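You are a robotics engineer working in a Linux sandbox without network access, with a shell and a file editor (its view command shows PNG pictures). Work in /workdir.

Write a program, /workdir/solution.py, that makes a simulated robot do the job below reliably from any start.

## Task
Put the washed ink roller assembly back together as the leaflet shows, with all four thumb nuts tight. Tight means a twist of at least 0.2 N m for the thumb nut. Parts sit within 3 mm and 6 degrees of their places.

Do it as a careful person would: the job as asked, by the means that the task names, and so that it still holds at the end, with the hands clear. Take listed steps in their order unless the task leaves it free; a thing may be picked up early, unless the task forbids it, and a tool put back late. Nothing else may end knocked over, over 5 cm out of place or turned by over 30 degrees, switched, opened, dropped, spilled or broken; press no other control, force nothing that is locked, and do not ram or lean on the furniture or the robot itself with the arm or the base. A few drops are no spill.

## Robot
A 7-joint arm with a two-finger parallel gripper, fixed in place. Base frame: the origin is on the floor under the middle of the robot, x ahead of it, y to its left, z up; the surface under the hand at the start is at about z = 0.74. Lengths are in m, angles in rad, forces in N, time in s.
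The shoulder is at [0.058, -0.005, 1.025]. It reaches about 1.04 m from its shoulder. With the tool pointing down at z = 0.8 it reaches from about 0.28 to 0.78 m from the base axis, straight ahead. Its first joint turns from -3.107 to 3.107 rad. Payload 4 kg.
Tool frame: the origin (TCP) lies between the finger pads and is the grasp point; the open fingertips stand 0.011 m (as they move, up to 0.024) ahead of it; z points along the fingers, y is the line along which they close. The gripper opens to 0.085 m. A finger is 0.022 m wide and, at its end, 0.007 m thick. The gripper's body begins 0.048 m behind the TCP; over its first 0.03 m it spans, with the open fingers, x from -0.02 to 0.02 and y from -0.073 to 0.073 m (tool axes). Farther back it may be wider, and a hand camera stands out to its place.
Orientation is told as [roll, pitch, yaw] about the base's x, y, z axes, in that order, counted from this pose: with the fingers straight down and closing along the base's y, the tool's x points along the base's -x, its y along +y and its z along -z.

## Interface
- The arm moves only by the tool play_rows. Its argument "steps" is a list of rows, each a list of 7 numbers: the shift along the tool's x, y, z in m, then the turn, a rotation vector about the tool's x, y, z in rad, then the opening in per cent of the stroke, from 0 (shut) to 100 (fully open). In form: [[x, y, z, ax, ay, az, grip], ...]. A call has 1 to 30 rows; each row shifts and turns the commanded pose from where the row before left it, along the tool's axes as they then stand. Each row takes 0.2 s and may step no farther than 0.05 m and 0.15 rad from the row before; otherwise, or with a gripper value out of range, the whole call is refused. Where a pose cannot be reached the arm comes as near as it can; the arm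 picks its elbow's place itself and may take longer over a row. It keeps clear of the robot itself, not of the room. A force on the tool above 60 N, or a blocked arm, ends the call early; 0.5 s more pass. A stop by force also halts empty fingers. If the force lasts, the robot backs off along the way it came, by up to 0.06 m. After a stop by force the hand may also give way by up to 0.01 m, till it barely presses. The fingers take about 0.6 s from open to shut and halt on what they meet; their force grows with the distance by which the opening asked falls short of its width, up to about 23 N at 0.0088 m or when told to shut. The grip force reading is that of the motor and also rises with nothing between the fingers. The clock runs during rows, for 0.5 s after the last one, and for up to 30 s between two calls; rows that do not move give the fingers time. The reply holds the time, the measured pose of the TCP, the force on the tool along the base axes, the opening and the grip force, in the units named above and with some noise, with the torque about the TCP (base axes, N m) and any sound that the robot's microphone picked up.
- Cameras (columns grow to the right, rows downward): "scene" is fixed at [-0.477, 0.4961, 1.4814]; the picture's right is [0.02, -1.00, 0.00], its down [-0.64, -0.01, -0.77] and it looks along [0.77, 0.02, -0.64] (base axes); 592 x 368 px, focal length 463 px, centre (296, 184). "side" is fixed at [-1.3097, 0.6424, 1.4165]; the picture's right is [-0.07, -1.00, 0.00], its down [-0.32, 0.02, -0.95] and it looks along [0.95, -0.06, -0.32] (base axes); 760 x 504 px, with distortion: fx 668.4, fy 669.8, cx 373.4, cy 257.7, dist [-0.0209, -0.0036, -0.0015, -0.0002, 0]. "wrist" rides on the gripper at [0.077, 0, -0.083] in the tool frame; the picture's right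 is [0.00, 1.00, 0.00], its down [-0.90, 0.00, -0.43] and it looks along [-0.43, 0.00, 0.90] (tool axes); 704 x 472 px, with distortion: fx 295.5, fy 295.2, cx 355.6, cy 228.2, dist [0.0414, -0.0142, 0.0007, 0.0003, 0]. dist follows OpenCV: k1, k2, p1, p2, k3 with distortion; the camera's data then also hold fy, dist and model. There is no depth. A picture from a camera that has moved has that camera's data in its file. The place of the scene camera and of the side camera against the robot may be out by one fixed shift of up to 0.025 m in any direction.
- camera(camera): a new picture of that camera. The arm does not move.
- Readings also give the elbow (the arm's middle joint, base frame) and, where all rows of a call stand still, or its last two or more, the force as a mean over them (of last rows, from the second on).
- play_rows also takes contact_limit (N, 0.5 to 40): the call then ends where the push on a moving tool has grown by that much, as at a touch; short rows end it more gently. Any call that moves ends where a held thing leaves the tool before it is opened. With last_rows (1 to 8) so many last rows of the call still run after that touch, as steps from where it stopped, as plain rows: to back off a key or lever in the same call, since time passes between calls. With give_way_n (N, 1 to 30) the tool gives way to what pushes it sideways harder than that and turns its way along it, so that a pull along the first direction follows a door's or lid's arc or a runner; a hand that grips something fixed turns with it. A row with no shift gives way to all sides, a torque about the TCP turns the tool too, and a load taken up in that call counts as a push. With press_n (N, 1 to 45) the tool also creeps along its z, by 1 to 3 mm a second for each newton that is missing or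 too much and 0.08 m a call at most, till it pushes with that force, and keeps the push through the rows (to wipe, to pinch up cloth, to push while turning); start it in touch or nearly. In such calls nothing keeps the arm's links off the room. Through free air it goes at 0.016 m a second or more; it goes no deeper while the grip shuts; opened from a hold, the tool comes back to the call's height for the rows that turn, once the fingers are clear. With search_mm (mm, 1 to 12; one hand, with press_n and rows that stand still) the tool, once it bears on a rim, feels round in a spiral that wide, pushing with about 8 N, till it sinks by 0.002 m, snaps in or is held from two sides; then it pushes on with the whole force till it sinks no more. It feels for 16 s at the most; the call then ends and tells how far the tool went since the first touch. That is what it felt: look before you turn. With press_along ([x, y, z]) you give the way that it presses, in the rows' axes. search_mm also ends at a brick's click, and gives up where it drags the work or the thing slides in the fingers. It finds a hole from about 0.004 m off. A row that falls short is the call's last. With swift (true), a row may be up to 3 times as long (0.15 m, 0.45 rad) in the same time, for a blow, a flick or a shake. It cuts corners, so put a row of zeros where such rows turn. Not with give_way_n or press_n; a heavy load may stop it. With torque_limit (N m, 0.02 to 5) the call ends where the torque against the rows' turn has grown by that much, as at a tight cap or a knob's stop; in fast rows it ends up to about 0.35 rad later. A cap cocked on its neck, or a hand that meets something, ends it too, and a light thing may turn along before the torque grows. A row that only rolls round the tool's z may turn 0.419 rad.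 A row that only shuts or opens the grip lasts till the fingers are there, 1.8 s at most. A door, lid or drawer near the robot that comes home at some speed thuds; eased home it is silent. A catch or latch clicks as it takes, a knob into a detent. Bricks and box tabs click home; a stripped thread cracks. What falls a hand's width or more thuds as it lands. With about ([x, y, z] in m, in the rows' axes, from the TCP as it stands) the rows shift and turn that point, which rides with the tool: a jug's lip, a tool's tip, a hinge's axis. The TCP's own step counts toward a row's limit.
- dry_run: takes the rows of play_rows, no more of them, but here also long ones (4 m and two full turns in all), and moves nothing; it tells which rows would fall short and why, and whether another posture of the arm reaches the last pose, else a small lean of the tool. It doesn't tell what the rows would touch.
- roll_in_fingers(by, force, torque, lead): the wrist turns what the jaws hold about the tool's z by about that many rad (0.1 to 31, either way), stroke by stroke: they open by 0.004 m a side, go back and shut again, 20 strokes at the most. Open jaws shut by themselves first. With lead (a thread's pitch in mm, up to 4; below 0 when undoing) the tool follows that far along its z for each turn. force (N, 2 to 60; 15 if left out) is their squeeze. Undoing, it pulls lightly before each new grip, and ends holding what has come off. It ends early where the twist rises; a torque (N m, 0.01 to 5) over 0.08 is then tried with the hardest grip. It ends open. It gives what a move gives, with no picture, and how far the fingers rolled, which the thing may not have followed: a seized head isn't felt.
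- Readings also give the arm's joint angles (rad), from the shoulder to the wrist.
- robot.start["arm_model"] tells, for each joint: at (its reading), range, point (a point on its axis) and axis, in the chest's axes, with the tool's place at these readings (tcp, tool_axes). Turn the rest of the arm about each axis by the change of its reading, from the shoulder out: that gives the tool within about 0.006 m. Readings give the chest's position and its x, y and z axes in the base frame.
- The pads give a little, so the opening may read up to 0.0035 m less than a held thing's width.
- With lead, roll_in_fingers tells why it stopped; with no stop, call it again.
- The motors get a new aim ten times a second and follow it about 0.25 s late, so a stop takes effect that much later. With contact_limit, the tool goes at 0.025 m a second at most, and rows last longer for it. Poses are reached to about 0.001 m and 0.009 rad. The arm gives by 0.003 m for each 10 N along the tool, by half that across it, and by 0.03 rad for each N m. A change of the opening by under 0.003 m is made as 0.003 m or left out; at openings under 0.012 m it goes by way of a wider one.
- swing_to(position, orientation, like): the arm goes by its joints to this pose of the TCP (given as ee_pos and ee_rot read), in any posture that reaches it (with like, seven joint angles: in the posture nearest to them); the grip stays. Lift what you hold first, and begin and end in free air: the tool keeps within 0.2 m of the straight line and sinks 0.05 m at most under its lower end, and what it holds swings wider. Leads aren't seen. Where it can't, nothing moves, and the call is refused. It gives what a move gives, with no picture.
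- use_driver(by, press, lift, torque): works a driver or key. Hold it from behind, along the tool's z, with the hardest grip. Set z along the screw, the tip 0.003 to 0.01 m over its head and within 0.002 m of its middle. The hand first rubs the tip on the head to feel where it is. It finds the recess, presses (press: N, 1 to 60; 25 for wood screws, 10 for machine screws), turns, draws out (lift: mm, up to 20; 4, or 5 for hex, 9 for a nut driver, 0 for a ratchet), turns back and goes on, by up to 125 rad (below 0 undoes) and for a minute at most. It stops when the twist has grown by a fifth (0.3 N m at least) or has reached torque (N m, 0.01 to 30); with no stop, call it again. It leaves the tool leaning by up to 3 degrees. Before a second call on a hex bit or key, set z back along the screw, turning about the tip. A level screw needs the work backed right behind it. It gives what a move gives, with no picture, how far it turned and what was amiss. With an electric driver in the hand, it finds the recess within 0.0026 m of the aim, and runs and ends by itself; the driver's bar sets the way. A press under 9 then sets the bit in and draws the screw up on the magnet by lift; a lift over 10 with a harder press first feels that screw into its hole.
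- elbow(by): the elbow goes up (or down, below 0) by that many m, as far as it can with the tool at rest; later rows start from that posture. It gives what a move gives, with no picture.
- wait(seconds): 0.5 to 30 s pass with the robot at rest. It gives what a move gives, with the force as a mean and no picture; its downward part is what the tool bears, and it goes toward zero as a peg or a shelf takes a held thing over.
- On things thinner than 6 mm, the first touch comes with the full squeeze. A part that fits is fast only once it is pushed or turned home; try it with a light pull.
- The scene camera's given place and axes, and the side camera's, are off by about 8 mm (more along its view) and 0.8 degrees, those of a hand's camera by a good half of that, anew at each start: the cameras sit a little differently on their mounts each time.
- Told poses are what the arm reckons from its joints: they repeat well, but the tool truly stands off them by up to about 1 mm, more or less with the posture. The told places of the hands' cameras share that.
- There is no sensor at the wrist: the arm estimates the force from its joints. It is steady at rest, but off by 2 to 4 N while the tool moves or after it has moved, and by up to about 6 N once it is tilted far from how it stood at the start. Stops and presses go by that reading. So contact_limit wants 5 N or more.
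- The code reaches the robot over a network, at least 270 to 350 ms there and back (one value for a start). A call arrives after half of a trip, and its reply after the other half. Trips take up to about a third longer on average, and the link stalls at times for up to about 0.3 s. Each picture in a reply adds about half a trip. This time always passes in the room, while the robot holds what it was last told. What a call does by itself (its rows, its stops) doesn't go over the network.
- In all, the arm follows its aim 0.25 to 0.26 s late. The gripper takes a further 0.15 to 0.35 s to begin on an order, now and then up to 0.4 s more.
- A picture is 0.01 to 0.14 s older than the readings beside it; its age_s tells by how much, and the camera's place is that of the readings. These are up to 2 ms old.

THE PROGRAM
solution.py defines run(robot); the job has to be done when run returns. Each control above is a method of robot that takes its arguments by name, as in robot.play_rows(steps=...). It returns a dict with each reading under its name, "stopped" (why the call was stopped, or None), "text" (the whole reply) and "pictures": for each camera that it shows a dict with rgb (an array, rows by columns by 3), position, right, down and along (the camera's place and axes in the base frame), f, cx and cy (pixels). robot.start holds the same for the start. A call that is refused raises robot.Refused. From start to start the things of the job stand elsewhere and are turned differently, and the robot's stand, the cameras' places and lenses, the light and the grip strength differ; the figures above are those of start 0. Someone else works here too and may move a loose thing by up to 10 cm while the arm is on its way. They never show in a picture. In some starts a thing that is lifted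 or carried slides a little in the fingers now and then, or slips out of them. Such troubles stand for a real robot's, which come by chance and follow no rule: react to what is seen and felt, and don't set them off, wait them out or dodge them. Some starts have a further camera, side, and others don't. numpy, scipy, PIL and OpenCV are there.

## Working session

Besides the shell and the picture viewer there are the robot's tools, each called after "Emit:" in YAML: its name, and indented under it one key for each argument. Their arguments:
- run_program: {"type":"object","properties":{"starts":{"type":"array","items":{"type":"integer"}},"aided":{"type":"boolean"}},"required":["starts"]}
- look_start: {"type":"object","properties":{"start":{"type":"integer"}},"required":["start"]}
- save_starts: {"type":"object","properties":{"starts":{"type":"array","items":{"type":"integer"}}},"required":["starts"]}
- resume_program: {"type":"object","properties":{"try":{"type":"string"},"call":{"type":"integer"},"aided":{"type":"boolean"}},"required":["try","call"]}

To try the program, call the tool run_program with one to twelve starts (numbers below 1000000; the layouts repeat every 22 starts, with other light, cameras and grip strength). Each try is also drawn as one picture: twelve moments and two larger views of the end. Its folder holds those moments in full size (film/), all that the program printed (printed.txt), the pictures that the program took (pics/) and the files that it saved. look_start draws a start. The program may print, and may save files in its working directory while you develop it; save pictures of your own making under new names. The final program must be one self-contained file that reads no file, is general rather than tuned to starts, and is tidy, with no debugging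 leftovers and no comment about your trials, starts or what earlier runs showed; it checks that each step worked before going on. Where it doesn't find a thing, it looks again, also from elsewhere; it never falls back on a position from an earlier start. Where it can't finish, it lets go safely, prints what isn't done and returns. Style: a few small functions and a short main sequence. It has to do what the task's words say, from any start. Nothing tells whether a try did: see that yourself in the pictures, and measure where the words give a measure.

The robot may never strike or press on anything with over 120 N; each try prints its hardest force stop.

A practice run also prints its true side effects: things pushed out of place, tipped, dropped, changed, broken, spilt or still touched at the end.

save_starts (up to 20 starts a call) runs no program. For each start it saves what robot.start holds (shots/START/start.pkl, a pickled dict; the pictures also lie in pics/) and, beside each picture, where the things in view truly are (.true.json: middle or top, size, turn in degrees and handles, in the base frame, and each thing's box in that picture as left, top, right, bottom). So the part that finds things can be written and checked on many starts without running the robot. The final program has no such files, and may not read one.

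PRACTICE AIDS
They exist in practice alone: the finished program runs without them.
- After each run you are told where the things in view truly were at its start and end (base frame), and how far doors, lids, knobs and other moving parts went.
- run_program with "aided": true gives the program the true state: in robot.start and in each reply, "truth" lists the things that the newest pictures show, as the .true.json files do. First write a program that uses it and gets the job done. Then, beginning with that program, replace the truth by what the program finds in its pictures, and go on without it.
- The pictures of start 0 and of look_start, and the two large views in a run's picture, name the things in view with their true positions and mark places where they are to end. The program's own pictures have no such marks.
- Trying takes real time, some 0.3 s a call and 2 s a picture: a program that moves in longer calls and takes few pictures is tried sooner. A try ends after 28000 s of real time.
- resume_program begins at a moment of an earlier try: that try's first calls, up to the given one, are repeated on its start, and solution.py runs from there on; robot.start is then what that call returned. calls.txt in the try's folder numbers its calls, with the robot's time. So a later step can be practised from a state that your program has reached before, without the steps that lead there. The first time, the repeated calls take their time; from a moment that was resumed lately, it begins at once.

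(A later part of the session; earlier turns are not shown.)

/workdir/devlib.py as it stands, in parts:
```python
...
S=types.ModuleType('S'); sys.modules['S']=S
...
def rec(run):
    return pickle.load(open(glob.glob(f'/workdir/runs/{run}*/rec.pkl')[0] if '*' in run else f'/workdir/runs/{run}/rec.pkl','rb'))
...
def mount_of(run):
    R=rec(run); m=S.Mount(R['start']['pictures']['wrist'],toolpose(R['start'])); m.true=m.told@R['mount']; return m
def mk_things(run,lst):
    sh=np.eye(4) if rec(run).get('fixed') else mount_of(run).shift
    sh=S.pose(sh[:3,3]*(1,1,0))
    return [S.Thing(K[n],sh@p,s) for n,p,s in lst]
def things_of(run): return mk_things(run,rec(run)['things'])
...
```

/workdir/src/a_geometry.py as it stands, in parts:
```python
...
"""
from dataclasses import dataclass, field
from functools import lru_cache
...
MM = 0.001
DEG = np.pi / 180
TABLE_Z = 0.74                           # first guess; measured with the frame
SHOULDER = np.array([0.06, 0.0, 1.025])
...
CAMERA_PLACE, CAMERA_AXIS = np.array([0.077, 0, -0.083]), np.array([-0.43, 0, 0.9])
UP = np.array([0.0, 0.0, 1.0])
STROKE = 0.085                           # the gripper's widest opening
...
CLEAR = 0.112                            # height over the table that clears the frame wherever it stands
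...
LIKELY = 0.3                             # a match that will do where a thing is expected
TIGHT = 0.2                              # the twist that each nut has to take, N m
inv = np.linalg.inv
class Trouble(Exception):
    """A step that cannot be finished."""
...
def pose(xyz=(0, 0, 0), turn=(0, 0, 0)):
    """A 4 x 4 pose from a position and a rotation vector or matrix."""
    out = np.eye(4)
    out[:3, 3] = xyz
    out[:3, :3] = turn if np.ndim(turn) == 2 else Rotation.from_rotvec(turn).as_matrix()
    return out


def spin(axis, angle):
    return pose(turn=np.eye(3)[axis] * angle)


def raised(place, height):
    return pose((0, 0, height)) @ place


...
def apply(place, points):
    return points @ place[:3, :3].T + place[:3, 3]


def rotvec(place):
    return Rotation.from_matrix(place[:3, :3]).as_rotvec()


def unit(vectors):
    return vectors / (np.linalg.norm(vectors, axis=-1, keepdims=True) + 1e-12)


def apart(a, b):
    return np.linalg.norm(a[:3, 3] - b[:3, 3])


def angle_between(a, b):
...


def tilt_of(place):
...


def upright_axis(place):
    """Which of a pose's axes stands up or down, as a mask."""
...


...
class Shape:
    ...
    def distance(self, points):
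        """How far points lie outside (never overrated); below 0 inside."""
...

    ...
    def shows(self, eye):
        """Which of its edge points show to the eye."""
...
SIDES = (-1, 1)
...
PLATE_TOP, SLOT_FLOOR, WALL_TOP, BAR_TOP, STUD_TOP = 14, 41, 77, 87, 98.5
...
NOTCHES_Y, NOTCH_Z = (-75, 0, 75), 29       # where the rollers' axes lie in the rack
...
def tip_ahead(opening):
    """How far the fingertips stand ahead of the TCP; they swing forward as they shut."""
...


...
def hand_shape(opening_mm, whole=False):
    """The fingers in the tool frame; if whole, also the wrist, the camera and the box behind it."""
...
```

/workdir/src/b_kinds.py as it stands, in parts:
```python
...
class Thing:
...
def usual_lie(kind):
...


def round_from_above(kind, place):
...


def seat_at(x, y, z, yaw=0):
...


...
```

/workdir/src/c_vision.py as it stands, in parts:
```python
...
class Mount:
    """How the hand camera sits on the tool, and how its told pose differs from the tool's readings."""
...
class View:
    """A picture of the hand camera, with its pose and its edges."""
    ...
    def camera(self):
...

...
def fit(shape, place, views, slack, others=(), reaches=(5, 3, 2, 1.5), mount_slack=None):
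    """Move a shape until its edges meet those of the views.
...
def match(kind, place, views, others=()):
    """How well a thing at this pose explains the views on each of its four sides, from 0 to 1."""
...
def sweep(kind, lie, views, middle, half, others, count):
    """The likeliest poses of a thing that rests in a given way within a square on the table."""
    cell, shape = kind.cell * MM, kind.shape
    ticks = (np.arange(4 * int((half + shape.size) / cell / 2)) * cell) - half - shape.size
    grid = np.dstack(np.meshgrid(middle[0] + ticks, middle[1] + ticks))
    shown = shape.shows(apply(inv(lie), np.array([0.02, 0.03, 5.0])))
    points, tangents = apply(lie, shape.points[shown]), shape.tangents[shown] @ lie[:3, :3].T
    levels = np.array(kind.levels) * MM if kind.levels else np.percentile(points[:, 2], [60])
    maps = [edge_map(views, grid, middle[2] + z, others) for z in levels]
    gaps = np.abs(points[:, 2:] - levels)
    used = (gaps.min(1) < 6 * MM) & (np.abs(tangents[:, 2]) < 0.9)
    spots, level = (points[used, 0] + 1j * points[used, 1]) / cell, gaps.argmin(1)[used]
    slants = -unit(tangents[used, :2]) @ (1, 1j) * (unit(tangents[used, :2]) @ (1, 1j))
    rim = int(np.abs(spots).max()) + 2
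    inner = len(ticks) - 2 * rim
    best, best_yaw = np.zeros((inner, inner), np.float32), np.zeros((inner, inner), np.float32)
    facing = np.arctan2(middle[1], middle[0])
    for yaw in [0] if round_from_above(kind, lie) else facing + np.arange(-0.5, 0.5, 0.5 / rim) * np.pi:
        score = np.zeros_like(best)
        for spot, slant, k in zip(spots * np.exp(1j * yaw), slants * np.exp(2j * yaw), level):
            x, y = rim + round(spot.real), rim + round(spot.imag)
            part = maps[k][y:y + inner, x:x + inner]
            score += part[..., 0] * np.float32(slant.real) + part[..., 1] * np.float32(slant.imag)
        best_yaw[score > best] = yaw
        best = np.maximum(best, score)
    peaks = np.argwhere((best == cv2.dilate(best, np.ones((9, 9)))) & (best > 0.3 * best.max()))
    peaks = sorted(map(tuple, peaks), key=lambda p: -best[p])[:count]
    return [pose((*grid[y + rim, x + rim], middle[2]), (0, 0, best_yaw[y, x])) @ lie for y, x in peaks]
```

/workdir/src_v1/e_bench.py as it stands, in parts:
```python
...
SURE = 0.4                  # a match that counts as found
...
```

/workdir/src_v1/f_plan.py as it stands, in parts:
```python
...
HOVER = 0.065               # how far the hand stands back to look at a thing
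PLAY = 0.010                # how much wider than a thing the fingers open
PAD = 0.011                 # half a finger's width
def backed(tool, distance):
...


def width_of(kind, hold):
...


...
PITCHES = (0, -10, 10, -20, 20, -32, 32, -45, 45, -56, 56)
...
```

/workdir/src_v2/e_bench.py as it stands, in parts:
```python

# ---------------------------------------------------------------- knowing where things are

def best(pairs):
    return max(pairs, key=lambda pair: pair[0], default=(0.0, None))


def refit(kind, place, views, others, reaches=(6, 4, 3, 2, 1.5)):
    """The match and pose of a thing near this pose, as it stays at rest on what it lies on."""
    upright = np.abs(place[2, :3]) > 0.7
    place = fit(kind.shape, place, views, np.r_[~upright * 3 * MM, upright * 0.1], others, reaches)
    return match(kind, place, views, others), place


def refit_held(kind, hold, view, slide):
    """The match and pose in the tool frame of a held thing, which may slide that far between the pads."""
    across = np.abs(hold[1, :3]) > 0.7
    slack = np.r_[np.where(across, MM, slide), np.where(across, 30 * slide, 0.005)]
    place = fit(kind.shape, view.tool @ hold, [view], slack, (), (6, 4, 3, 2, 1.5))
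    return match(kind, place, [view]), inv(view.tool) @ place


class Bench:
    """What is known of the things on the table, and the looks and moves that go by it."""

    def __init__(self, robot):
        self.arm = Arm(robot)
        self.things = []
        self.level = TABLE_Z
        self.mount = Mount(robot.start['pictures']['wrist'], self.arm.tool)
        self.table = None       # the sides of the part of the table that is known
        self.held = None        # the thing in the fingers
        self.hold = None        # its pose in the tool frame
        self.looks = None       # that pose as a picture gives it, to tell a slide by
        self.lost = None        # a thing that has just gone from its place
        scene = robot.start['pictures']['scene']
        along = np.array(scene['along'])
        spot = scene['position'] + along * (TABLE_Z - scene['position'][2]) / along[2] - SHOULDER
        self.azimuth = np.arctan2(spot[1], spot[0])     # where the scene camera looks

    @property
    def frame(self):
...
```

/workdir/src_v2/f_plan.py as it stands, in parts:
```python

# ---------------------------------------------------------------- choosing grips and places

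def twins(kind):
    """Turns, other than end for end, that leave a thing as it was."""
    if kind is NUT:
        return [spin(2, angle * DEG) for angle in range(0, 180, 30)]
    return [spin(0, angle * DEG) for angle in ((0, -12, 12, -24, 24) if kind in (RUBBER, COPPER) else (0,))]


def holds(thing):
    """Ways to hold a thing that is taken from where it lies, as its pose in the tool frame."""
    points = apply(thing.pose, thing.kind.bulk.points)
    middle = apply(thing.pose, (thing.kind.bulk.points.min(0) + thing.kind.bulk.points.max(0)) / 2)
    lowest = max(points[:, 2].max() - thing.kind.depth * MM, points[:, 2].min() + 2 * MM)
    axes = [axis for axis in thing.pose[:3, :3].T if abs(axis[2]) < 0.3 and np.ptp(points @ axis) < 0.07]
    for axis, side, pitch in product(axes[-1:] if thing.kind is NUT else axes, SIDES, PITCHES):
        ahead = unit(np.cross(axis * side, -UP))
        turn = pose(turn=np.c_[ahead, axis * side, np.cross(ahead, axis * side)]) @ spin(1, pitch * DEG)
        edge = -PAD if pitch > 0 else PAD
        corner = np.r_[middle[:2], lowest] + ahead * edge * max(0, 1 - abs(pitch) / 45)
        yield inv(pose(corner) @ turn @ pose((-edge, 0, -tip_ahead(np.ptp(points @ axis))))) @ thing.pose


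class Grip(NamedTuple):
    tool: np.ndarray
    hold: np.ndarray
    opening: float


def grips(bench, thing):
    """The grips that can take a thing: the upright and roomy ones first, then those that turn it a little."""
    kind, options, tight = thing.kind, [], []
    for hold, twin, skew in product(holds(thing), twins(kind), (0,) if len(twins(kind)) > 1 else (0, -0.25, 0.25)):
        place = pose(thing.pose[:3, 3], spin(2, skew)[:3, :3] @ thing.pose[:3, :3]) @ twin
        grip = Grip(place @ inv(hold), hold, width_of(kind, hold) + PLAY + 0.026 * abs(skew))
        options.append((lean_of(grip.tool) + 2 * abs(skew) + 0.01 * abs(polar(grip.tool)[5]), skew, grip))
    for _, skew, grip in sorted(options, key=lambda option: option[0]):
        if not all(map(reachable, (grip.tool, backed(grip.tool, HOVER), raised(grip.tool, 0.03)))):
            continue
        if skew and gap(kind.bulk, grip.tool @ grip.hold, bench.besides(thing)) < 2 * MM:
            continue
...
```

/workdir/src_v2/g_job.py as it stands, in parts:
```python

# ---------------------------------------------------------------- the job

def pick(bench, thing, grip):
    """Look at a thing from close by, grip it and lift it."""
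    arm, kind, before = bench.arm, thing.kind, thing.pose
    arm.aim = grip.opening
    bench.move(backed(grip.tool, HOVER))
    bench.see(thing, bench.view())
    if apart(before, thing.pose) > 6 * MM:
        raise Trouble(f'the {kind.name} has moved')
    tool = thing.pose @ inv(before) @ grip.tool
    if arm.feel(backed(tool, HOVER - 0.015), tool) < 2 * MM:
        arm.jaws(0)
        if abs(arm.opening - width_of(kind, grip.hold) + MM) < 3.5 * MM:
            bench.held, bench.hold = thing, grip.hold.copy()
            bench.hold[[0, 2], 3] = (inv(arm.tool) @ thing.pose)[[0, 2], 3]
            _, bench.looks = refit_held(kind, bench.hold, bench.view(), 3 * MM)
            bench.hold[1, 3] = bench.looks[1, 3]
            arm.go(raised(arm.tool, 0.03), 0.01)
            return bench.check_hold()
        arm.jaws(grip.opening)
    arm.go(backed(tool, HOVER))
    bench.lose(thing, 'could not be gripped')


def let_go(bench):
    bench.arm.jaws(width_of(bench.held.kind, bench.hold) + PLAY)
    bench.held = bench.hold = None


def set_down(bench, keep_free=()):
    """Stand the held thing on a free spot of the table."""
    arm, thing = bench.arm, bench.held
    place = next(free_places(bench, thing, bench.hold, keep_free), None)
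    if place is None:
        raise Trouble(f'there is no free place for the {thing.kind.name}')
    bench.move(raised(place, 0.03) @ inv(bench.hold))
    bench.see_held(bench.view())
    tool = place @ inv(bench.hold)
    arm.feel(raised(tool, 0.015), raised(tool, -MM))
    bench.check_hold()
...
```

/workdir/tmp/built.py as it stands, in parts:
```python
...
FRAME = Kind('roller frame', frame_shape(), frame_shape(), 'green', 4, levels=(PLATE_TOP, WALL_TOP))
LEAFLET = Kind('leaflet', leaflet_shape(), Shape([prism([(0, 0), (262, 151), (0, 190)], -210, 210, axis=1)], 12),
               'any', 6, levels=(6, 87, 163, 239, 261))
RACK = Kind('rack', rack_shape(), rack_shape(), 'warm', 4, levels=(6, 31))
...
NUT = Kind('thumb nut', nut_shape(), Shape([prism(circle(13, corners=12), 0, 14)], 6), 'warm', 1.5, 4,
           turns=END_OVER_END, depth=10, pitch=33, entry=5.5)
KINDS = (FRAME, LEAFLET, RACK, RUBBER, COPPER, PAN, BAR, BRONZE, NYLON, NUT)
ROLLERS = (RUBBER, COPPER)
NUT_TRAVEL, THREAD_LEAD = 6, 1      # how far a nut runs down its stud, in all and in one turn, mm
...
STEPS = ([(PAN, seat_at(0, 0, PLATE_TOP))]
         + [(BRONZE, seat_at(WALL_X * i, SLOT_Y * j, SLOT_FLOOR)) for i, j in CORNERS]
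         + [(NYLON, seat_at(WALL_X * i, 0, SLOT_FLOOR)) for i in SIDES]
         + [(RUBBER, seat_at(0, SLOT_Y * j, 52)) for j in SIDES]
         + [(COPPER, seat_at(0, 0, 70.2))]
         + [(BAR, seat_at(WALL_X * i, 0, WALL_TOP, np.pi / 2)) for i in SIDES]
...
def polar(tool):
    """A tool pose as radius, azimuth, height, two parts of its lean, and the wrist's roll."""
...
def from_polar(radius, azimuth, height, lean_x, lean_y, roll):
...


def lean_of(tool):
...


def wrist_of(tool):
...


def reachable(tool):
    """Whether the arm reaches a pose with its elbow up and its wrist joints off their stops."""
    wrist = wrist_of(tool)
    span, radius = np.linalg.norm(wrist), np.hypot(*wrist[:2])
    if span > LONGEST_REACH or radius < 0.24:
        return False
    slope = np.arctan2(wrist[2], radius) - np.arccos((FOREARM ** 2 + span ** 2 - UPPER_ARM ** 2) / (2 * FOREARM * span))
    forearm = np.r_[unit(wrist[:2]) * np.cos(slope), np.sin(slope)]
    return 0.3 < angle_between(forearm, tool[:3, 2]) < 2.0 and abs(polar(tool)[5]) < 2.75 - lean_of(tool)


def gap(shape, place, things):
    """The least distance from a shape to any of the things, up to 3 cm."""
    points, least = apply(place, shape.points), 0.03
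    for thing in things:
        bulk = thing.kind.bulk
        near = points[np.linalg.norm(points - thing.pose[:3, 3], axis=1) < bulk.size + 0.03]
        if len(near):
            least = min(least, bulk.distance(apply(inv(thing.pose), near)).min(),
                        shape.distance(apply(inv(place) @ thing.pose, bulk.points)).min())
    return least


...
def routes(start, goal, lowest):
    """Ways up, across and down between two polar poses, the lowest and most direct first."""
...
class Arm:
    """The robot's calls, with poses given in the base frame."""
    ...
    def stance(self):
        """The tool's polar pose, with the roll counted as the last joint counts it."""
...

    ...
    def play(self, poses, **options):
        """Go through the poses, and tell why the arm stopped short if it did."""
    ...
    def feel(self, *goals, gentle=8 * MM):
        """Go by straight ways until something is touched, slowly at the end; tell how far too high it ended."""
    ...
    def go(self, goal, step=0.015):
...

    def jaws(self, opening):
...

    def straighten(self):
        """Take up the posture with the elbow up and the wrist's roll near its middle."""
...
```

```bash
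cd /workdir && cat > tools.py <<'EOF'
def sub(path, old, new, count=1):
    path={'A':'a_geometry','B':'b_kinds','C':'c_vision','D':'d_motion','E':'e_bench','F':'f_plan','G':'g_job'}.get(path,path)
    if '/' not in path: path='/workdir/src/%s.py'%path
    s=open(path).read()
    assert s.count(old)>=1, (path, old[:60])
    open(path,'w').write(s.replace(old,new,count))
EOF
python - <<'EOF'
from tools import sub
sub('C','''    shown = shape.shows(apply(inv(lie), np.array([0.02, 0.03, 5.0])))
''','''    shown = shape.shows(apply(inv(lie), np.array([0.02, 0.03, 5.0]))) & (np.abs(shape.tangents @ lie[2, :3]) < 0.9)
''')
sub('C',"used = (gaps.min(1) < 6 * MM) & (np.abs(tangents[:, 2]) < 0.9)","used = gaps.min(1) < 6 * MM")
sub('D','''def gap(shape, place, things):''','''def over_table(tool, opening):
    """How high the lowest part of the hand is over the plane z = 0."""
    return apply(tool, hand_shape(round(opening / MM), True).points)[:, 2].min()


def gap(shape, place, things):''')
sub('D',"tool[:3, 2]) < 2.0 and abs","tool[:3, 2]) < 2.0 and abs")
open('src/e_bench.py','w').write('''

# ---------------------------------------------------------------- knowing where things are

def best(pairs):
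    return max(pairs, key=lambda pair: pair[0], default=(0.0, None))


def refit(kind, place, views, others, reaches=(6, 4, 3, 2, 1.5), slack=None):
    """The match and pose of a thing near this pose; with no slack given, it keeps its height and tilt."""
    if slack is None:
        slack = np.r_[~upright_axis(place) * 3 * MM, upright_axis(place) * 0.1]
    place = fit(kind.shape, place, views, slack, others, reaches)
    return match(kind, place, views, others), place


class Bench:
    """What is known of the things on the table, and the looks and moves that go by it."""

    def __init__(self, robot):
        self.arm = Arm(robot)
        self.things = []
        self.level = TABLE_Z
        self.mount = Mount(robot.start['pictures']['wrist'], self.arm.tool)
        self.table = None       # the sides of the part of the table that is known
        self.held = None        # the thing in the fingers
        self.hold = None        # its pose in the tool frame
        self.lost = None        # a thing that has to be found again
        scene = robot.start['pictures']['scene']
        along = np.array(scene['along'])
        spot = scene['position'] + along * (TABLE_Z - scene['position'][2]) / along[2] - SHOULDER
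        self.azimuth = np.arctan2(spot[1], spot[0])     # where the scene camera looks

    @property
    def frame(self):
        return next(thing for thing in self.things if thing.kind is FRAME)

    @property
    def middle(self):
        return from_polar(0.56, self.azimuth, self.level, 0, 0, 0)[:3, 3]

    def loose(self, *kinds):
        return [thing for thing in self.things if thing.kind in kinds and thing.seat is None]

    def missing(self, kind):
        return kind.count - sum(thing.kind is kind for thing in self.things)

    def in_seat(self, kind, seat):
        return next((thing for thing in self.things
                     if thing.kind is kind and thing.seat is not None and apart(thing.seat, seat) < 0.01), None)

    def besides(self, *left_out):
        return [thing for thing in self.things if thing not in left_out]

    def room(self, tool, opening, *left_out, hold=None):
        """The least distance from the hand, and from what it holds, to the things and the table."""
        things = self.besides(self.held, *left_out)
        least = min(gap(hand_shape(round(opening / MM), True), tool, things),
                    over_table(tool, opening) - self.level + 4 * MM)
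        return least if hold is None else min(least, gap(self.held.kind.bulk, tool @ hold, things))

    def clear_height(self, tool):
        """The TCP's height at which the hand, turned like this, and what it holds pass over the frame."""
        points = hand_shape(round(self.arm.aim / MM)).points
        if self.held is not None:
            points = np.r_[points, apply(self.hold, self.held.kind.bulk.points)]
        return self.level + CLEAR - (points @ tool[2, :3]).min()

    def rise(self):
        tool = self.arm.tool
        if tool[2, 3] < self.clear_height(tool):
            self.arm.go(raised(tool, self.clear_height(tool) - tool[2, 3]))
            self.check_hold()

    def move(self, goal):
        """Take the tool straight up, then on a way that is clear of everything to a pose."""
        arm, start = self.arm, self.arm.tool
        opening = max(arm.opening, arm.aim)
        margin = min(0.012, 0.7 * max(min(self.room(end, opening, hold=self.hold) for end in (start, goal)), 0) - MM)
        for poses in routes(arm.stance, polar(goal), self.clear_height(goal)):
            aside = (tool for tool in poses if not np.allclose(tool[:2], start[:2], atol=1e-4))
            if all(self.room(tool, opening, hold=self.hold) > margin for tool in aside):
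                stopped = arm.play(poses)
                self.check_hold()
                if apart(arm.tool, goal) > 0.015:
                    raise Trouble(f'the arm stopped on its way: {stopped}')
                return
        raise Trouble('no clear way for the hand')

    def check_hold(self):
        """Keep the held thing's pose up to date, and notice when it has left the fingers."""
        if self.held is None:
            return
        self.held.pose = self.arm.tool @ self.hold
        gone = 'left the' in (self.arm.reading['stopped'] or '')
        if gone or self.arm.opening < width_of(self.held.kind, self.hold) - 5 * MM:
            lost, self.held, self.hold = self.held, None, None
            self.lose(lost, 'slipped out of the fingers')

    def forget(self, thing):
        """Have a thing looked for again; a roller may have gone with its rack and the other rollers."""
        self.things = self.besides(thing, *(self.loose(RACK, *ROLLERS) if thing.kind in ROLLERS else ()))
        self.lost = thing

    def lose(self, thing, how):
        self.forget(thing)
        raise Trouble(f'the {thing.kind.name} {how}')

    def view(self):
        """A new view. The pads hide none of a flat-sided thing that they hold, but some of a nut's knurl."""
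        picture = self.arm.robot.camera(camera='wrist')['pictures']['wrist']
        wider = 0 if self.held is None else -2 * MM if self.held.kind is NUT else 4 * MM
        return View(picture, self.mount, self.arm.opening + wider)

    def look_at(self, point, distance, rolls):
        """Views of a point with the wrist rolled each of these ways, as far as there is room."""
        azimuth = np.arctan2(point[1], point[0] - SHOULDER[0])
        for roll in rolls:
            tools = (from_polar(0, azimuth, 0, 0, -lean * DEG, roll) for lean in (0, 10, 20, 30, 40))
            tools = (pose(point - apply(tool, CAMERA_PLACE + distance * CAMERA_AXIS)) @ tool for tool in tools)
            tool = next((tool for tool in tools if reachable(tool) and self.room(tool, STROKE) > 0.02), None)
            if tool is not None:
                self.move(tool)
                yield self.view()

    def scan(self, radius, roll):
        """Views along an arc over the table."""
        views = []
        self.arm.aim = STROKE
        for offset in (-52, -32, -12, 8, 28, 48)[::1 if self.arm.stance[1] < self.azimuth else -1]:
            self.move(from_polar(radius, self.azimuth + offset * DEG, 1.04, 0, 0, roll))
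            views.append(self.view())
        return views

    def find(self, kind, views, middle, half, lies, slack=None):
        """Search a square of the table for the missing things of a kind that lie in one of these ways."""
        if self.missing(kind) == 0:
            return
        middle, count = np.r_[middle[:2], self.level], self.missing(kind) + max(12 // len(lies), 3)
        guesses = [guess for lie in lies for guess in sweep(kind, lie, views, middle, half, self.things, count)]
        reaches = (10, 6, 4, 3, 2) if kind.cell > 3 else (4, 3, 2, 1.5)
        found = [refit(kind, guess, views, self.things, reaches, slack) for guess in guesses]
        for score, place in sorted(found, key=lambda pair: -pair[0]):
            others = self.besides(*self.loose(RACK)) if kind in ROLLERS else self.things
            if self.missing(kind) and score > SURE and gap(kind.bulk, place, others) > -3 * MM:
                self.things.append(Thing(kind, place))

    def see(self, thing, view):
        """Measure a loose thing anew where it is thought to lie."""
        score, place = best(refit(thing.kind, thing.pose, [view], self.besides(thing), reaches)
                            for reaches in ((4, 3, 2, 1.5), (10, 6, 4, 3, 2, 1.5)))
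        if score < SURE:
            self.lose(thing, 'is not where it was')
        thing.pose = place

    def see_held(self, view):
        """Measure how far the held thing has sunk between the pads, or else has slid and turned there."""
        kind, place, across = self.held.kind, view.tool @ self.hold, np.abs(self.hold[1, :3]) > 0.7
        sinking = np.r_[(3 * upright_axis(place) + across) * MM, 0, 0, 0]
        sliding = np.r_[np.where(across, 1, 3) * MM, 0.1 * across]
        sunk = best(refit(kind, raised(place, -depth * MM), [view], (), slack=sinking) for depth in (0, 4, 8))
        slides = product((0, -4 * MM, 4 * MM), (0, 4 * MM), (0, -0.15, 0.15))
        slid = best(refit(kind, view.tool @ pose((x, 0, z), (0, turn, 0)) @ self.hold, [view], (), slack=sliding)
                    for x, z, turn in slides)
        self.held.pose = (slid if slid[0] > sunk[0] + 0.15 else sunk)[1]
        self.hold = inv(view.tool) @ self.held.pose

    def sits(self, thing, views):
        """Whether views show a thing down in its seat rather than above it or not at all."""
        scores = [refit(thing.kind, raised(thing.pose, height * MM), views, self.besides(thing), (2, 1.5))[0]
                  for height in (0, 5, 10, 20)]
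        return scores[0] > LIKELY and np.argmax(scores) == 0

    def with_frame_at(self, place):
        """The things other than the frame, as they would be with the frame at this pose."""
        return [thing if thing.seat is None else Thing(thing.kind, place @ thing.seat)
                for thing in self.besides(self.frame)]

    def place_frame(self, place):
        self.frame.pose = place
        for thing in self.things:
            if thing.seat is not None:
                thing.pose = place @ thing.seat

    def see_frame(self, view):
        """Measure the frame anew, and tell whether it still stands where it stood."""
        score, place = refit(FRAME, self.frame.pose, [view], self.with_frame_at(self.frame.pose))
        if score > LIKELY:
            self.place_frame(place)
        return score > LIKELY

    def find_frame(self):
        """Look for the frame from three sides, and give those views."""
        last = self.frame.pose
        self.rise()
        views = list(self.look_at(last[:3, 3], 0.34, (1.5, 0, -1.5)))
        guesses = [last] + sweep(FRAME, pose(), views, last[:3, 3], 0.14, [], 4)
        guesses = [guess @ spin(2, np.pi * (guess[:3, 0] @ last[:3, 0] < 0)) for guess in guesses]
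        score, place = best(refit(FRAME, guess, views, self.with_frame_at(guess), (10, 6, 4, 3, 2, 1.5))
                            for guess in guesses)
        if score < LIKELY:
            raise Trouble('the frame was not found again')
        self.place_frame(place)
        return views

    def calibrate(self, views):
        """Find how the camera sits on the hand from views of the frame."""
        slack = [5 * MM, 5 * MM, 0, 0, 0, 0.05]
        self.frame.pose = fit(FRAME.shape, self.frame.pose, views, slack, self.besides(self.frame),
                              (12, 8, 5, 3, 2, 1.5), mount_slack=[4 * MM] * 3 + [0.012] * 3)

    def touch_plate(self):
        """Measure the table's height by touching the frame's plate; tell whether the frame was there."""
        tip = tip_ahead(0.02) + PLATE_TOP * MM
        tools = [from_polar(*polar(self.frame.pose)[:2], self.level + tip, 0, 0, roll) for roll in (1.6, 0.8, 0, -0.8)]
        tool = max(tools, key=lambda tool: round(self.room(raised(tool, 0.02), 0.02), 2))
        self.arm.aim = 0.02
        self.move(raised(tool, 0.04))
        self.arm.feel(raised(tool, -0.012), gentle=0.02)
        level = self.arm.tool[2, 3] - tip
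        there = abs(level - self.level) < 0.01 and self.see_frame(self.view())
        if there:
            self.level = self.frame.pose[2, 3] = level
        self.rise()
        self.arm.aim = STROKE
        return there


SCANS = ((0.56, 1.57), (0.62, -1.57), (0.5, 0.0))       # radius and wrist roll of each look over the table


def find_frame_first(bench):
    """Look over the table until the frame and the leaflet, the two tall things, are found."""
    for radius, roll in SCANS:
        views = bench.scan(radius, roll)
        bench.things = [Thing(FRAME, sweep(FRAME, pose(), views, bench.middle, 0.35, [], 1)[0])]
        bench.calibrate(views)
        bench.find(LEAFLET, views, bench.frame.pose[:3, 3], 0.3, [pose()])
        if match(FRAME, bench.frame.pose, views) > SURE and bench.loose(LEAFLET) and bench.touch_plate():
            return views
        bench.mount.true = bench.mount.told
    raise Trouble('the frame and the leaflet were not found')


def survey(bench):
    """Find all the things, the table's height and how the camera sits."""
    bench.arm.straighten()
    views = find_frame_first(bench)
    for view in bench.look_at(bench.frame.pose[:3, 3] + 0.03 * UP, 0.27, (2.3, 1.2, 0, -1.2, -2.3)):
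        views.append(view)
        bench.calibrate(views)
    bench.things = [bench.frame]
    for kind in KINDS:
        bench.find(kind, views, bench.middle, 0.6, [usual_lie(kind)])
    corners = np.vstack([apply(thing.pose, thing.kind.shape.points)[:, :2] for thing in bench.things])
    bench.table = ConvexHull(corners).equations


def find_again(bench, lost):
    """Look round where a thing was last: on the table, however it may lie, and then on top of other things."""
    kind, spot = lost.kind, np.r_[lost.pose[:2, 3], bench.level]
    views = list(bench.look_at(spot, 0.28, (1.5, 0, -1.5)))
    for racked in (RACK, *ROLLERS) if kind in ROLLERS else ():
        bench.find(racked, views, spot, 0.25, [usual_lie(racked)])
    bench.find(kind, views, spot, 0.16, kind.lies)
    higher = [raised(lie, height * MM) for lie, height in product(kind.lies, range(7, 100, 9))]
    bench.find(kind, views, spot, 0.1, higher, slack=[4 * MM] * 3 + [0.2] * 3)


def look_for(bench, kind):
    """Look for a thing that has gone from its place, and if none of a kind is at hand, look everywhere."""
    if bench.lost is not None:
        bench.rise()
        lost, bench.lost, bench.arm.aim = bench.lost, None, STROKE
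        find_again(bench, lost)
    for radius, roll in SCANS[::-1]:
        if not bench.loose(kind):
            bench.find(kind, bench.scan(radius, roll), bench.middle, 0.6, [usual_lie(kind)] + kind.lies)
    if not bench.loose(kind):
        raise Trouble(f'no {kind.name} was found')
''')
open('src/f_plan.py','w').write('''

# ---------------------------------------------------------------- choosing grips and places

def twins(kind, place):
    """Turns, other than end for end, that leave a thing at this pose as it was."""
    if round_from_above(kind, place):
        return [spin(2, angle * DEG) for angle in range(0, 180, 30)]
    return [spin(0, angle * DEG) for angle in ((0, -12, 12, -24, 24) if kind in ROLLERS else (0,))]


def holds(thing):
    """Ways to hold a thing that is taken from where it lies, as its pose in the tool frame."""
    points, middle = apply(thing.pose, thing.kind.bulk.points), apply(thing.pose, thing.kind.bulk.middle)
    lowest = max(points[:, 2].max() - thing.kind.depth * MM, points[:, 2].min() + 2 * MM)
    axes = [thing.pose[:3, 1]] if thing.kind is NUT else thing.pose[:3, :3].T
    axes = [axis for axis in axes if abs(axis[2]) < 0.5 and np.ptp(points @ axis) < 0.07]
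    for pitch, axis, side in product(PITCHES, axes, SIDES):
        ahead = unit(np.cross(axis * side, -UP))
        turn = pose(turn=np.c_[ahead, axis * side, np.cross(ahead, axis * side)]) @ spin(1, pitch * DEG)
        edge = -PAD if pitch > 0 else PAD
        corner = np.r_[middle[:2], lowest] + ahead * edge * max(0, 1 - abs(pitch) / 45)
        yield inv(pose(corner) @ turn @ pose((-edge, 0, -tip_ahead(np.ptp(points @ axis))))) @ thing.pose


class Grip(NamedTuple):
    tool: np.ndarray
    hold: np.ndarray
    opening: float


def grips(bench, thing):
    """The grips that can take a thing: the upright and roomy ones first, then those that turn it a little."""
    kind, turns, options, tight = thing.kind, twins(thing.kind, thing.pose), [], []
    for hold, twin, skew in product(holds(thing), turns, (0,) if len(turns) > 1 else (0, -0.25, 0.25)):
        middle = pose(apply(thing.pose, kind.bulk.middle))
        place = middle @ spin(2, skew) @ inv(middle) @ thing.pose @ twin
        grip = Grip(place @ inv(hold), hold, width_of(kind, hold) + PLAY + 0.026 * abs(skew))
        options.append((lean_of(grip.tool) + 2 * abs(skew) + 0.01 * abs(polar(grip.tool)[5]), skew, grip))
    for _, skew, grip in sorted(options, key=lambda option: option[0]):
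        if not all(map(reachable, (grip.tool, backed(grip.tool, HOVER), raised(grip.tool, 0.03)))):
            continue
        if skew and gap(kind.bulk, grip.tool @ grip.hold, bench.besides(thing)) < 2 * MM:
            continue
        room = min(bench.room(backed(grip.tool, back), grip.opening, thing) for back in (0, 0.02, 0.04, HOVER))
        if room > 5 * MM:
            yield grip
        elif room > 1.5 * MM:
            tight.append((room, grip))
    yield from (grip for _, grip in sorted(tight, key=lambda option: -option[0]))


def seating(bench, thing, seat, hold):
    """The thing's pose in the frame at which it is best let go from this hold, or None."""
    kind, found = thing.kind, []
    if abs(hold[1, kind.across]) < 0.9 or angle_between(hold[:3, 2], -UP) > kind.pitch * DEG:
        return None
    for end, twin in product((0, np.pi), twins(kind, seat)):
        for height in np.arange(kind.drop + 1) * MM:
            place = raised(seat, height) @ spin(2, end) @ twin
            tool = bench.frame.pose @ place @ inv(hold)
            if not (reachable(tool) and reachable(raised(tool, CLEAR - place[2, 3] - kind.bulk.points[:, 2].min()))):
                break
            if bench.room(tool, width_of(kind, hold) + PLAY, thing) > MM:
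                found.append((lean_of(tool) + 20 * height + 0.01 * abs(polar(tool)[5]), place))
                break
    return min(found, key=lambda entry: entry[0])[1] if found else None


def lies_from(kind, hold):
    """The ways in which a thing that is held like this can be stood on the table, the most upright first."""
    return [lie for lie in kind.lies if over_table(lie @ inv(hold), width_of(kind, hold) + PLAY) > MM]


def can_be_righted(bench, thing, place):
    """Whether a thing at this pose would be upright, or could be taken and stood more upright."""
    there = Thing(thing.kind, place)
    return tilt_of(place) < 0.5 or any(tilt_of(lie) < tilt_of(place) - 0.5
                                       for grip in grips(bench, there) for lie in lies_from(thing.kind, grip.hold))


def free_spots(bench, thing):
    """Spots on the table within easy reach, the roomiest first."""
    spots = [from_polar(radius, bench.azimuth + offset * DEG, bench.level, 0, 0, 0)[:3, 3]
             for radius, offset in product(np.arange(0.42, 0.69, 0.03), range(-66, 54, 3))]
    reach = np.linalg.norm(thing.kind.bulk.points[:, :2], axis=1).max()
    spots = np.array([spot for spot in spots if (bench.table @ np.r_[spot[:2], 1]).max() < 0.01 - 0.7 * reach])
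    free = np.min([other.kind.bulk.distance(apply(inv(other.pose), spots + 5 * MM * UP))
                   for other in bench.besides(thing)], axis=0)
    merit = np.minimum(free - reach, 0.06) - 0.03 * np.linalg.norm(spots - thing.pose[:3, 3], axis=1)
    return spots[np.argsort(-merit)[:24]]


def free_place(bench, thing, hold, lie):
    """A pose in which a thing can be set down from this hold, a roller in its rack if it can be; or None."""
    kind = thing.kind
    rests = [pose(spot) @ lie for spot in free_spots(bench, thing)]
    places = [[pose(rest[:3, 3] * (1, 1, 0), (0, 0, yaw * DEG)) @ pose(rest[:3, 3] * UP, rest[:3, :3])
               for yaw in range(0, 360, 30)] for rest in rests]
    racks = bench.loose(RACK) if kind in ROLLERS else []
    notches = [[rack.pose @ seat_at(0, y, NOTCH_Z, end) for end in (0, np.pi)] for rack in racks for y in NOTCHES_Y]
    for turned in notches + places:
        for place in sorted(turned, key=lambda place: abs(polar(place @ inv(hold))[5])):
            tool = place @ inv(hold)
            if (all(map(reachable, (tool, backed(tool, HOVER), raised(tool, 0.03))))
                    and gap(kind.bulk, place, bench.besides(thing, *racks)) > 0.012
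                    and all(bench.room(backed(tool, back), width_of(kind, hold) + PLAY, thing) > 3 * MM
                            for back in (0, HOVER))
                    and can_be_righted(bench, thing, place)):
                return place
    return None


def stroke_round(bench, nut):
    """Tool poses that turn a nut on its stud clockwise: as upright a hand as gives a full stroke."""
    strokes = [[]]
    for hold in holds(nut):
        if lean_of(inv(hold)) < NUT.pitch * DEG and max(map(len, strokes)) < 20:
            tools = [nut.pose @ spin(2, -0.12 * step) @ inv(hold) for step in range(72)]
            runs = groupby(tools, lambda tool: reachable(tool) and reachable(raised(tool, 0.03))
                           and bench.room(tool, width_of(NUT, hold) + PLAY, nut) > 2 * MM)
            strokes += [list(run) for free, run in runs if free]
    longest = max(strokes, key=len)
    if len(longest) < 8:
        raise Trouble('there is no room to turn the nut')
    return longest[max(len(longest) - 20, 0) // 2:][:20]
''')
open('src/g_job.py','w').write('''

# ---------------------------------------------------------------- the job

def pick(bench, thing, grip):
    """Look at a thing from close by, grip it and lift it."""
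    arm, kind, before = bench.arm, thing.kind, thing.pose
    arm.aim = grip.opening
    bench.move(backed(grip.tool, HOVER))
    bench.see(thing, bench.view())
    if apart(before, thing.pose) > 6 * MM:
        raise Trouble(f'the {kind.name} has moved')
    tool = thing.pose @ inv(before) @ grip.tool
    if arm.feel(backed(tool, HOVER - 0.015), tool) < 2 * MM:
        arm.jaws(0)
        if abs(arm.opening - width_of(kind, grip.hold) + MM) < 3.5 * MM:
            bench.held, bench.hold = thing, grip.hold.copy()
            bench.hold[[0, 2], 3] += (inv(arm.tool) @ tool)[[0, 2], 3]
            arm.go(raised(arm.tool, 0.03), 0.01)
            return bench.check_hold()
        arm.jaws(grip.opening)
    arm.go(backed(tool, HOVER))
    bench.lose(thing, 'could not be gripped')


def let_go(bench):
    bench.arm.jaws(width_of(bench.held.kind, bench.hold) + PLAY)
    bench.held = bench.hold = None


def set_down(bench, place=None):
    """Stand the held thing at a place, or at any free one, and have it looked at anew."""
    arm, thing = bench.arm, bench.held
    for lie in lies_from(thing.kind, bench.hold):
        place = free_place(bench, thing, bench.hold, lie) if place is None else place
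    if place is None:
        raise Trouble(f'there is no free place for the {thing.kind.name}')
    bench.move(raised(place, 0.03) @ inv(bench.hold))
    bench.see_held(bench.view())
    tool = place @ inv(bench.hold)
    arm.feel(raised(tool, 0.015), raised(tool, -2 * MM))
    bench.check_hold()
    let_go(bench)
    arm.go(backed(arm.tool, HOVER))
    bench.forget(thing)


def fetch(bench, things):
    """Move one of these things to where it is easier to take, and stand it more upright if that can be done."""
    for thing in things:
        options = [(lie, grip) for grip in grips(bench, thing) for lie in lies_from(thing.kind, grip.hold)
                   if tilt_of(lie) < tilt_of(thing.pose) + 0.5]
        for lie, grip in sorted(options, key=lambda option: round(tilt_of(option[0]))):
            place = free_place(bench, thing, grip.hold, lie)
            if place is not None:
                pick(bench, thing, grip)
                return set_down(bench, place)
    bench.lose(things[0], 'cannot be reached')


def take(bench, kind, seat):
    """Get a thing of this kind into the fingers, held so that it can go into the seat."""
    for _ in range(6):
        look_for(bench, kind)
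        things = sorted(bench.loose(kind), key=lambda thing: apart(thing.pose, bench.frame.pose))
        toppled = [thing for thing in things if tilt_of(thing.pose) > 1]
        for thing in () if toppled else things:
            for grip in grips(bench, thing):
                if seating(bench, thing, seat, grip.hold) is not None:
                    return pick(bench, thing, grip)
        fetch(bench, toppled + things)
    raise Trouble(f'no {kind.name} can be held as its seat needs')


def aim_at(bench, seat):
    """Where in the frame the held thing is to be let go, and the tool's pose for that."""
    place = seating(bench, bench.held, seat, bench.hold)
    if place is None:
        raise Trouble(f'the {bench.held.kind.name} cannot reach its seat as it is held')
    return place, bench.frame.pose @ place @ inv(bench.hold)


def line_up(bench, seat):
    """Carry the held thing over its seat and measure it and the frame; tell whether it may go down from here."""
    _, tool = aim_at(bench, seat)
    bench.move(raised(tool, bench.clear_height(tool) - tool[2, 3]))
    view = bench.view()
    bench.see_held(view)
    return bench.see_frame(view) and np.abs(polar(aim_at(bench, seat)[1]) - polar(tool)).max() < 0.3


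def lower(bench, seat):
    """Feel the held thing down into its seat and let it go; tell whether it went in."""
    arm, thing, kind = bench.arm, bench.held, bench.held.kind
    place, tool = aim_at(bench, seat)
    beyond = 4 * MM if np.isclose(place[2, 3], seat[2, 3]) else 0
    over, end = raised(tool, seat[2, 3] - place[2, 3] + (kind.entry + 6) * MM), raised(tool, -beyond)
    short = arm.feel(raised(tool, arm.tool[2, 3] - tool[2, 3]), over, end, gentle=apart(over, end) - 3 * MM) - beyond
    bench.check_hold()
    if not bench.see_frame(bench.view()):
        return False
    if short > 2 * MM or kind.entry < 6:
        arm.play([arm.tool] * 3, press_n=10, search_mm=3, press_along=(-UP @ arm.tool[:3, :3]).tolist())
        bench.check_hold()
    if arm.tool[2, 3] - tool[2, 3] > max(2.5, kind.entry / 6) * MM:
        return False
    let_go(bench)
    thing.seat = pose(seat[:3, 3], place[:3, :3])
    bench.place_frame(bench.frame.pose)
    return True


def insert(bench, seat):
    """Put the held thing into its seat; where that fails, look at the frame from all sides and try again."""
    for _ in range(3):
        if line_up(bench, seat) and lower(bench, seat):
            return
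        bench.find_frame()
    raise Trouble(f'the {bench.held.kind.name} did not go in')


def check(bench, thing):
    """Make sure by pictures that a thing sits in its seat."""
    bench.arm.go(raised(bench.arm.tool, 0.05))
    view = bench.view()
    if not (bench.see_frame(view) and bench.sits(thing, [view])) and not bench.sits(thing, bench.find_frame()):
        bench.lose(thing, 'does not sit in its seat')


def turn_nut(arm, tools, stepwise):
    """Grip a nut, turn it, open and go back; give the twist and the opening read after each step, if asked."""
    opening, readings = arm.aim, []
    arm.jaws(0)
    if arm.opening < 0.02:
        arm.jaws(opening)
        raise Trouble('the nut is not on its stud')
    for part in [[tool] for tool in tools[1:]] if stepwise else [tools[1:]]:
        arm.play(part)
        readings.append((arm.reading['moment'][2], arm.opening))
    arm.jaws(opening)
    arm.play(tools[::-1])
    return np.array(readings).T


def tighten(bench, nut):
    """Run a nut down its stud, stroke by stroke, until the pads ride over its knurl with twist enough."""
    arm, tools, idle = bench.arm, stroke_round(bench, nut), []
    turns = np.cumsum([0] + [np.linalg.norm(rotvec(inv(a) @ b)) for a, b in zip(tools, tools[1:])]) / (2 * np.pi)
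    arm.aim = 0.026 + PLAY
    bench.move(raised(tools[0], 0.03))
    if arm.feel(tools[0]) > 2 * MM:
        raise Trouble('the fingers did not get round the nut')
    travel, top = nut.seat[2, 3] - BAR_TOP * MM, nut.seat
    for done in np.arange(0, travel / MM / THREAD_LEAD + 5, turns[-1]):
        sunk = np.minimum((done + turns) * THREAD_LEAD * MM, travel)
        idle.append(arm.reading['moment'][2])
        twists, openings = turn_nut(arm, [raised(tool, -depth) for tool, depth in zip(tools, sunk)], sunk[0] == travel)
        nut.seat = raised(top, -sunk[-1])
        if np.ptp(openings) > 0.9 * MM and np.sort(twists)[-2:].mean() - np.median(idle) > TIGHT:
            return bench.place_frame(bench.frame.pose)
    raise Trouble('the nut did not come tight')


def fit_part(bench, kind, seat):
    """Do one step of the leaflet; after any trouble, go on from what is seen then."""
    for _ in range(8):
        try:
            if bench.held is not None:
                set_down(bench)
            if bench.in_seat(kind, seat) is None:
                take(bench, kind, seat)
                insert(bench, seat)
            thing = bench.in_seat(kind, seat)
            check(bench, thing)
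            if kind is NUT:
                tighten(bench, thing)
                check(bench, thing)
            return
        except Trouble as trouble:
            print(f'{trouble}; trying again')
    raise Trouble(f'the {kind.name} could not be fitted')


def leave(bench):
    """Put down what is held and take the hand away."""
    arm = bench.arm
    with suppress(Trouble):
        if bench.held is not None:
            set_down(bench)
    with suppress(Trouble):
        if bench.held is not None:
            arm.feel(raised(arm.tool, bench.level - arm.tool[2, 3]))
            let_go(bench)
        bench.move(from_polar(0.45, arm.stance[1], 1.05, 0, 0, 1.57))


def run(robot):
    bench, steps = Bench(robot), list(STEPS)
    try:
        survey(bench)
        while steps:
            fit_part(bench, *steps[0])
            steps.pop(0)
    except Trouble as trouble:
        print(f'Stopped, as {trouble}. Not fitted: {", ".join(kind.name for kind, _ in steps)}.')
    leave(bench)
''')
sub('A',"from dataclasses import","from contextlib import suppress\nfrom dataclasses import")
sub('A',"import dataclass, field","import dataclass")
EOF
cat > t5.py <<'EOF'
from devlib import *
def bench_of(run):
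    b=S.Bench.__new__(S.Bench); r=rec(run)
    class R: start=r['start']
    b.__init__(R)
    ev=[e for e in r.get('events',[]) if e[0]=='step']
    b.things=mk_things(run,ev[0][3]) if ev else things_of(run); b.level=r['level']; b.mount=mount_of(run)
    b.table=S.ConvexHull(np.vstack([S.apply(t.pose,t.kind.shape.points)[:,:2] for t in b.things])).equations
    return b
class Done(Exception): pass
def fake(b,log):
    def pick(bench,t,g): b._g=(t,g); log.append('%s:%.0f'%(t.kind.name[:3],np.degrees(S.lean_of(g.tool))))
    def set_down(bench,place=None):
        t,g=b._g; log.append('[r%.2f->r%.2f tilt%.0f lean%.0f]'%(S.polar(t.pose)[0],S.polar(place)[0],np.degrees(S.tilt_of(place)),np.degrees(S.lean_of(place@S.inv(g.hold))))); t.pose=place
    S.pick,S.set_down,S.look_for=pick,set_down,lambda *a:None
def plan_all(b):
    log=[]; fake(b,log)
    for kind,seat in S.STEPS:
        try:
            if not b.loose(kind): log.append('MISSING '+kind.name); continue
            S.take(b,kind,seat); t,g=b._g; p=S.seating(b,t,seat,g.hold)
            if p[2,3]>seat[2,3]+1e-6: log[-1]+='/h%.0f'%((p[2,3]-seat[2,3])*1000)
            t.seat=seat.copy(); b.place_frame(b.frame.pose)
            if kind is S.NUT:
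                st=S.stroke_round(b,t); log[-1]+='/s%d@%.0f'%(len(st),np.degrees(S.lean_of(st[0]))); t.seat=S.raised(seat,-.006); b.place_frame(b.frame.pose)
        except S.Trouble as e:
            log.append('FAIL(%s)'%e)
            if b.loose(kind): b.loose(kind)[0].seat=seat; b.place_frame(b.frame.pose)
    print(' '.join(log))
if __name__=='__main__':
    for run in sys.argv[1:]:
        t=time.time(); print(run,end=' '); plan_all(bench_of(run)); print('   t %.1f'%(time.time()-t))
EOF
(python t5.py 011_start64 011_start33 011_start57 &  python t5.py 011_start44 011_start26 011_start50 008_start25; wait) 2>&1 | tail -30
```

```text
011_start44 dri:0 bro:0 bro:0 bro:0 bro:10 nyl:0 nyl:0 rub:0 rub:0 cop:0/h7 kee:0/h7 kee:32 [r0.84->r0.66 tilt0 lean32] kee:0/h7 thu:0/s20@0 thu:0/s20@0 thu:0/s20@0 thu:0/s20@0
   t 2.4
011_start26 dri:0 bro:10 bro:0 bro:0 bro:0 nyl:0 nyl:20 [r0.80->r0.60 tilt0 lean20] nyl:0 rub:0 rub:0 cop:0/h7 kee:0/h7 kee:0/h7 thu:0/s20@0 thu:10/s20@0 thu:0/s20@0 thu:0/s20@0
   t 2.5
011_start50 dri:0 bro:0 bro:0 bro:0 bro:0 nyl:0 nyl:45 [r0.81->r0.60 tilt0 lean45] nyl:0 rub:0 MISSING rubber roller MISSING copper roller kee:0 kee:0 thu:0/s20@0 thu:0/s20@0 thu:0/s20@0 thu:10/s20@0
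   t 1.5
008_start25 Traceback (most recent call last):
  File "/workdir/t5.py", line 32, in <module>
    t=time.time(); print(run,end=' '); plan_all(bench_of(run)); print('   t %.1f'%(time.time()-t))
                                                ~~~~~~~~^^^^^
  File "/workdir/t5.py", line 3, in bench_of
    b=S.Bench.__new__(S.Bench); r=rec(run)
                                  ~~~^^^^^
  File "/workdir/devlib.py", line 37, in rec
    return pickle.load(open(glob.glob(f'/workdir/runs/{run}*/rec.pkl')[0] if '*' in run else f'/workdir/runs/{run}/rec.pkl','rb'))
                       ~~~~^^^^^^^^^^^^^^^^^^^^^^^^^^^^^^^^^^^^^^^^^^^^^^^^^^^^^^^^^^^^^^^^^^^^^^^^^^^^^^^^^^^^^^^^^^^^^^^^^^^^^^
FileNotFoundError: [Errno 2] No such file or directory: '/workdir/runs/008_start25/rec.pkl'
011_start64 dri:10 bro:0 bro:0 bro:10 bro:10 nyl:20 nyl:10 rub:0 rub:0 cop:0/h7 kee:20/h6 kee:0/h7 thu:10/s20@20 thu:0/s20@0 thu:10/s20@32 thu:0/s20@0
   t 2.8
011_start33 dri:0 bro:0 bro:10 bro:10 bro:0 nyl:0 nyl:45 [r0.84->r0.51 tilt0 lean45] nyl:10 rub:0 rub:0 cop:12/h7 kee:0/h7 FAIL(the keeper bar cannot be reached) thu:10/s20@10 thu:0/s20@0 thu:10/s19@32 thu:0/s20@0
   t 2.5
011_start57 dri:0 bro:0 bro:0 bro:0 bro:0 nyl:0 nyl:56 [r0.89->r0.66 tilt0 lean56] nyl:0 rub:0 rub:0 cop:0/h7 kee:0/h7 kee:0/h7 thu:0/s20@0 thu:20/s20@0 thu:10/s20@0 thu:10/s20@0
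   t 2.4
```

```bash
cd /workdir && python - <<'EOF'
from t5 import *
import itertools
for s in range(22):
    f=[x for x in truth.things(s) if x['name']=='roller frame'][0]
    F=S.pose((*f['centre'][:2],.74),(0,0,np.radians(f['yaw'])))
    out=[]
    for kind,z0,zs in ((S.BAR,.002,(.084,.105,.112)),(S.BRONZE,.016,(.041,.082,.112))):
        worst=[]
        for k,seat in S.STEPS:
            if k is not kind: continue
            row=[]
            for z in zs:
                best=9
                for hold in S.holds(S.Thing(kind,S.pose())):
                    if abs(hold[1,kind.across])<.9 or S.angle_between(hold[:3,2],-S.UP)>22*S.DEG: continue
                    p=seat.copy(); p[2,3]=z
                    best=min(best,np.linalg.norm(S.wrist_of(F@p@S.inv(hold))))
                row.append(round(best,3))
            worst.append(row)
        out.append([float(x) for x in max(worst)])
    print(s,'r %.3f'%S.polar(F)[0],'rel yaw %.0f'%((f['yaw']-np.degrees(S.polar(F)[1])+90)%180-90),out)
EOF
```

```text
0 r 0.555 rel yaw -88 [[0.47, 0.476, 0.478], [0.491, 0.5, 0.509]]
1 r 0.509 rel yaw 78 [[0.442, 0.448, 0.45], [0.461, 0.471, 0.48]]
2 r 0.621 rel yaw -12 [[0.691, 0.695, 0.696], [0.688, 0.694, 0.701]]
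3 r 0.558 rel yaw -51 [[0.547, 0.552, 0.553], [0.559, 0.567, 0.574]]
4 r 0.517 rel yaw 1 [[0.605, 0.61, 0.611], [0.599, 0.608, 0.615]]
5 r 0.495 rel yaw 81 [[0.424, 0.431, 0.433], [0.444, 0.454, 0.463]]
6 r 0.538 rel yaw 8 [[0.618, 0.622, 0.624], [0.614, 0.622, 0.629]]
7 r 0.596 rel yaw 87 [[0.511, 0.516, 0.518], [0.533, 0.541, 0.549]]
8 r 0.509 rel yaw 87 [[0.427, 0.434, 0.436], [0.448, 0.458, 0.467]]
9 r 0.512 rel yaw 83 [[0.437, 0.443, 0.445], [0.457, 0.466, 0.476]]
10 r 0.491 rel yaw -13 [[0.562, 0.567, 0.569], [0.558, 0.566, 0.574]]
11 r 0.683 rel yaw 73 [[0.619, 0.624, 0.625], [0.64, 0.647, 0.654]]
12 r 0.582 rel yaw 82 [[0.505, 0.51, 0.512], [0.526, 0.534, 0.543]]
13 r 0.556 rel yaw 72 [[0.499, 0.505, 0.507], [0.518, 0.527, 0.535]]
14 r 0.578 rel yaw -70 [[0.524, 0.529, 0.531], [0.543, 0.551, 0.559]]
15 r 0.631 rel yaw -88 [[0.543, 0.548, 0.549], [0.565, 0.573, 0.581]]
16 r 0.553 rel yaw 86 [[0.471, 0.477, 0.479], [0.492, 0.501, 0.51]]
17 r 0.526 rel yaw -79 [[0.458, 0.463, 0.466], [0.477, 0.487, 0.495]]
18 r 0.541 rel yaw -86 [[0.459, 0.465, 0.467], [0.48, 0.489, 0.498]]
19 r 0.566 rel yaw 10 [[0.641, 0.645, 0.647], [0.637, 0.645, 0.651]]
20 r 0.683 rel yaw 76 [[0.612, 0.617, 0.618], [0.634, 0.641, 0.648]]
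21 r 0.564 rel yaw -82 [[0.487, 0.492, 0.494], [0.508, 0.516, 0.525]]
```

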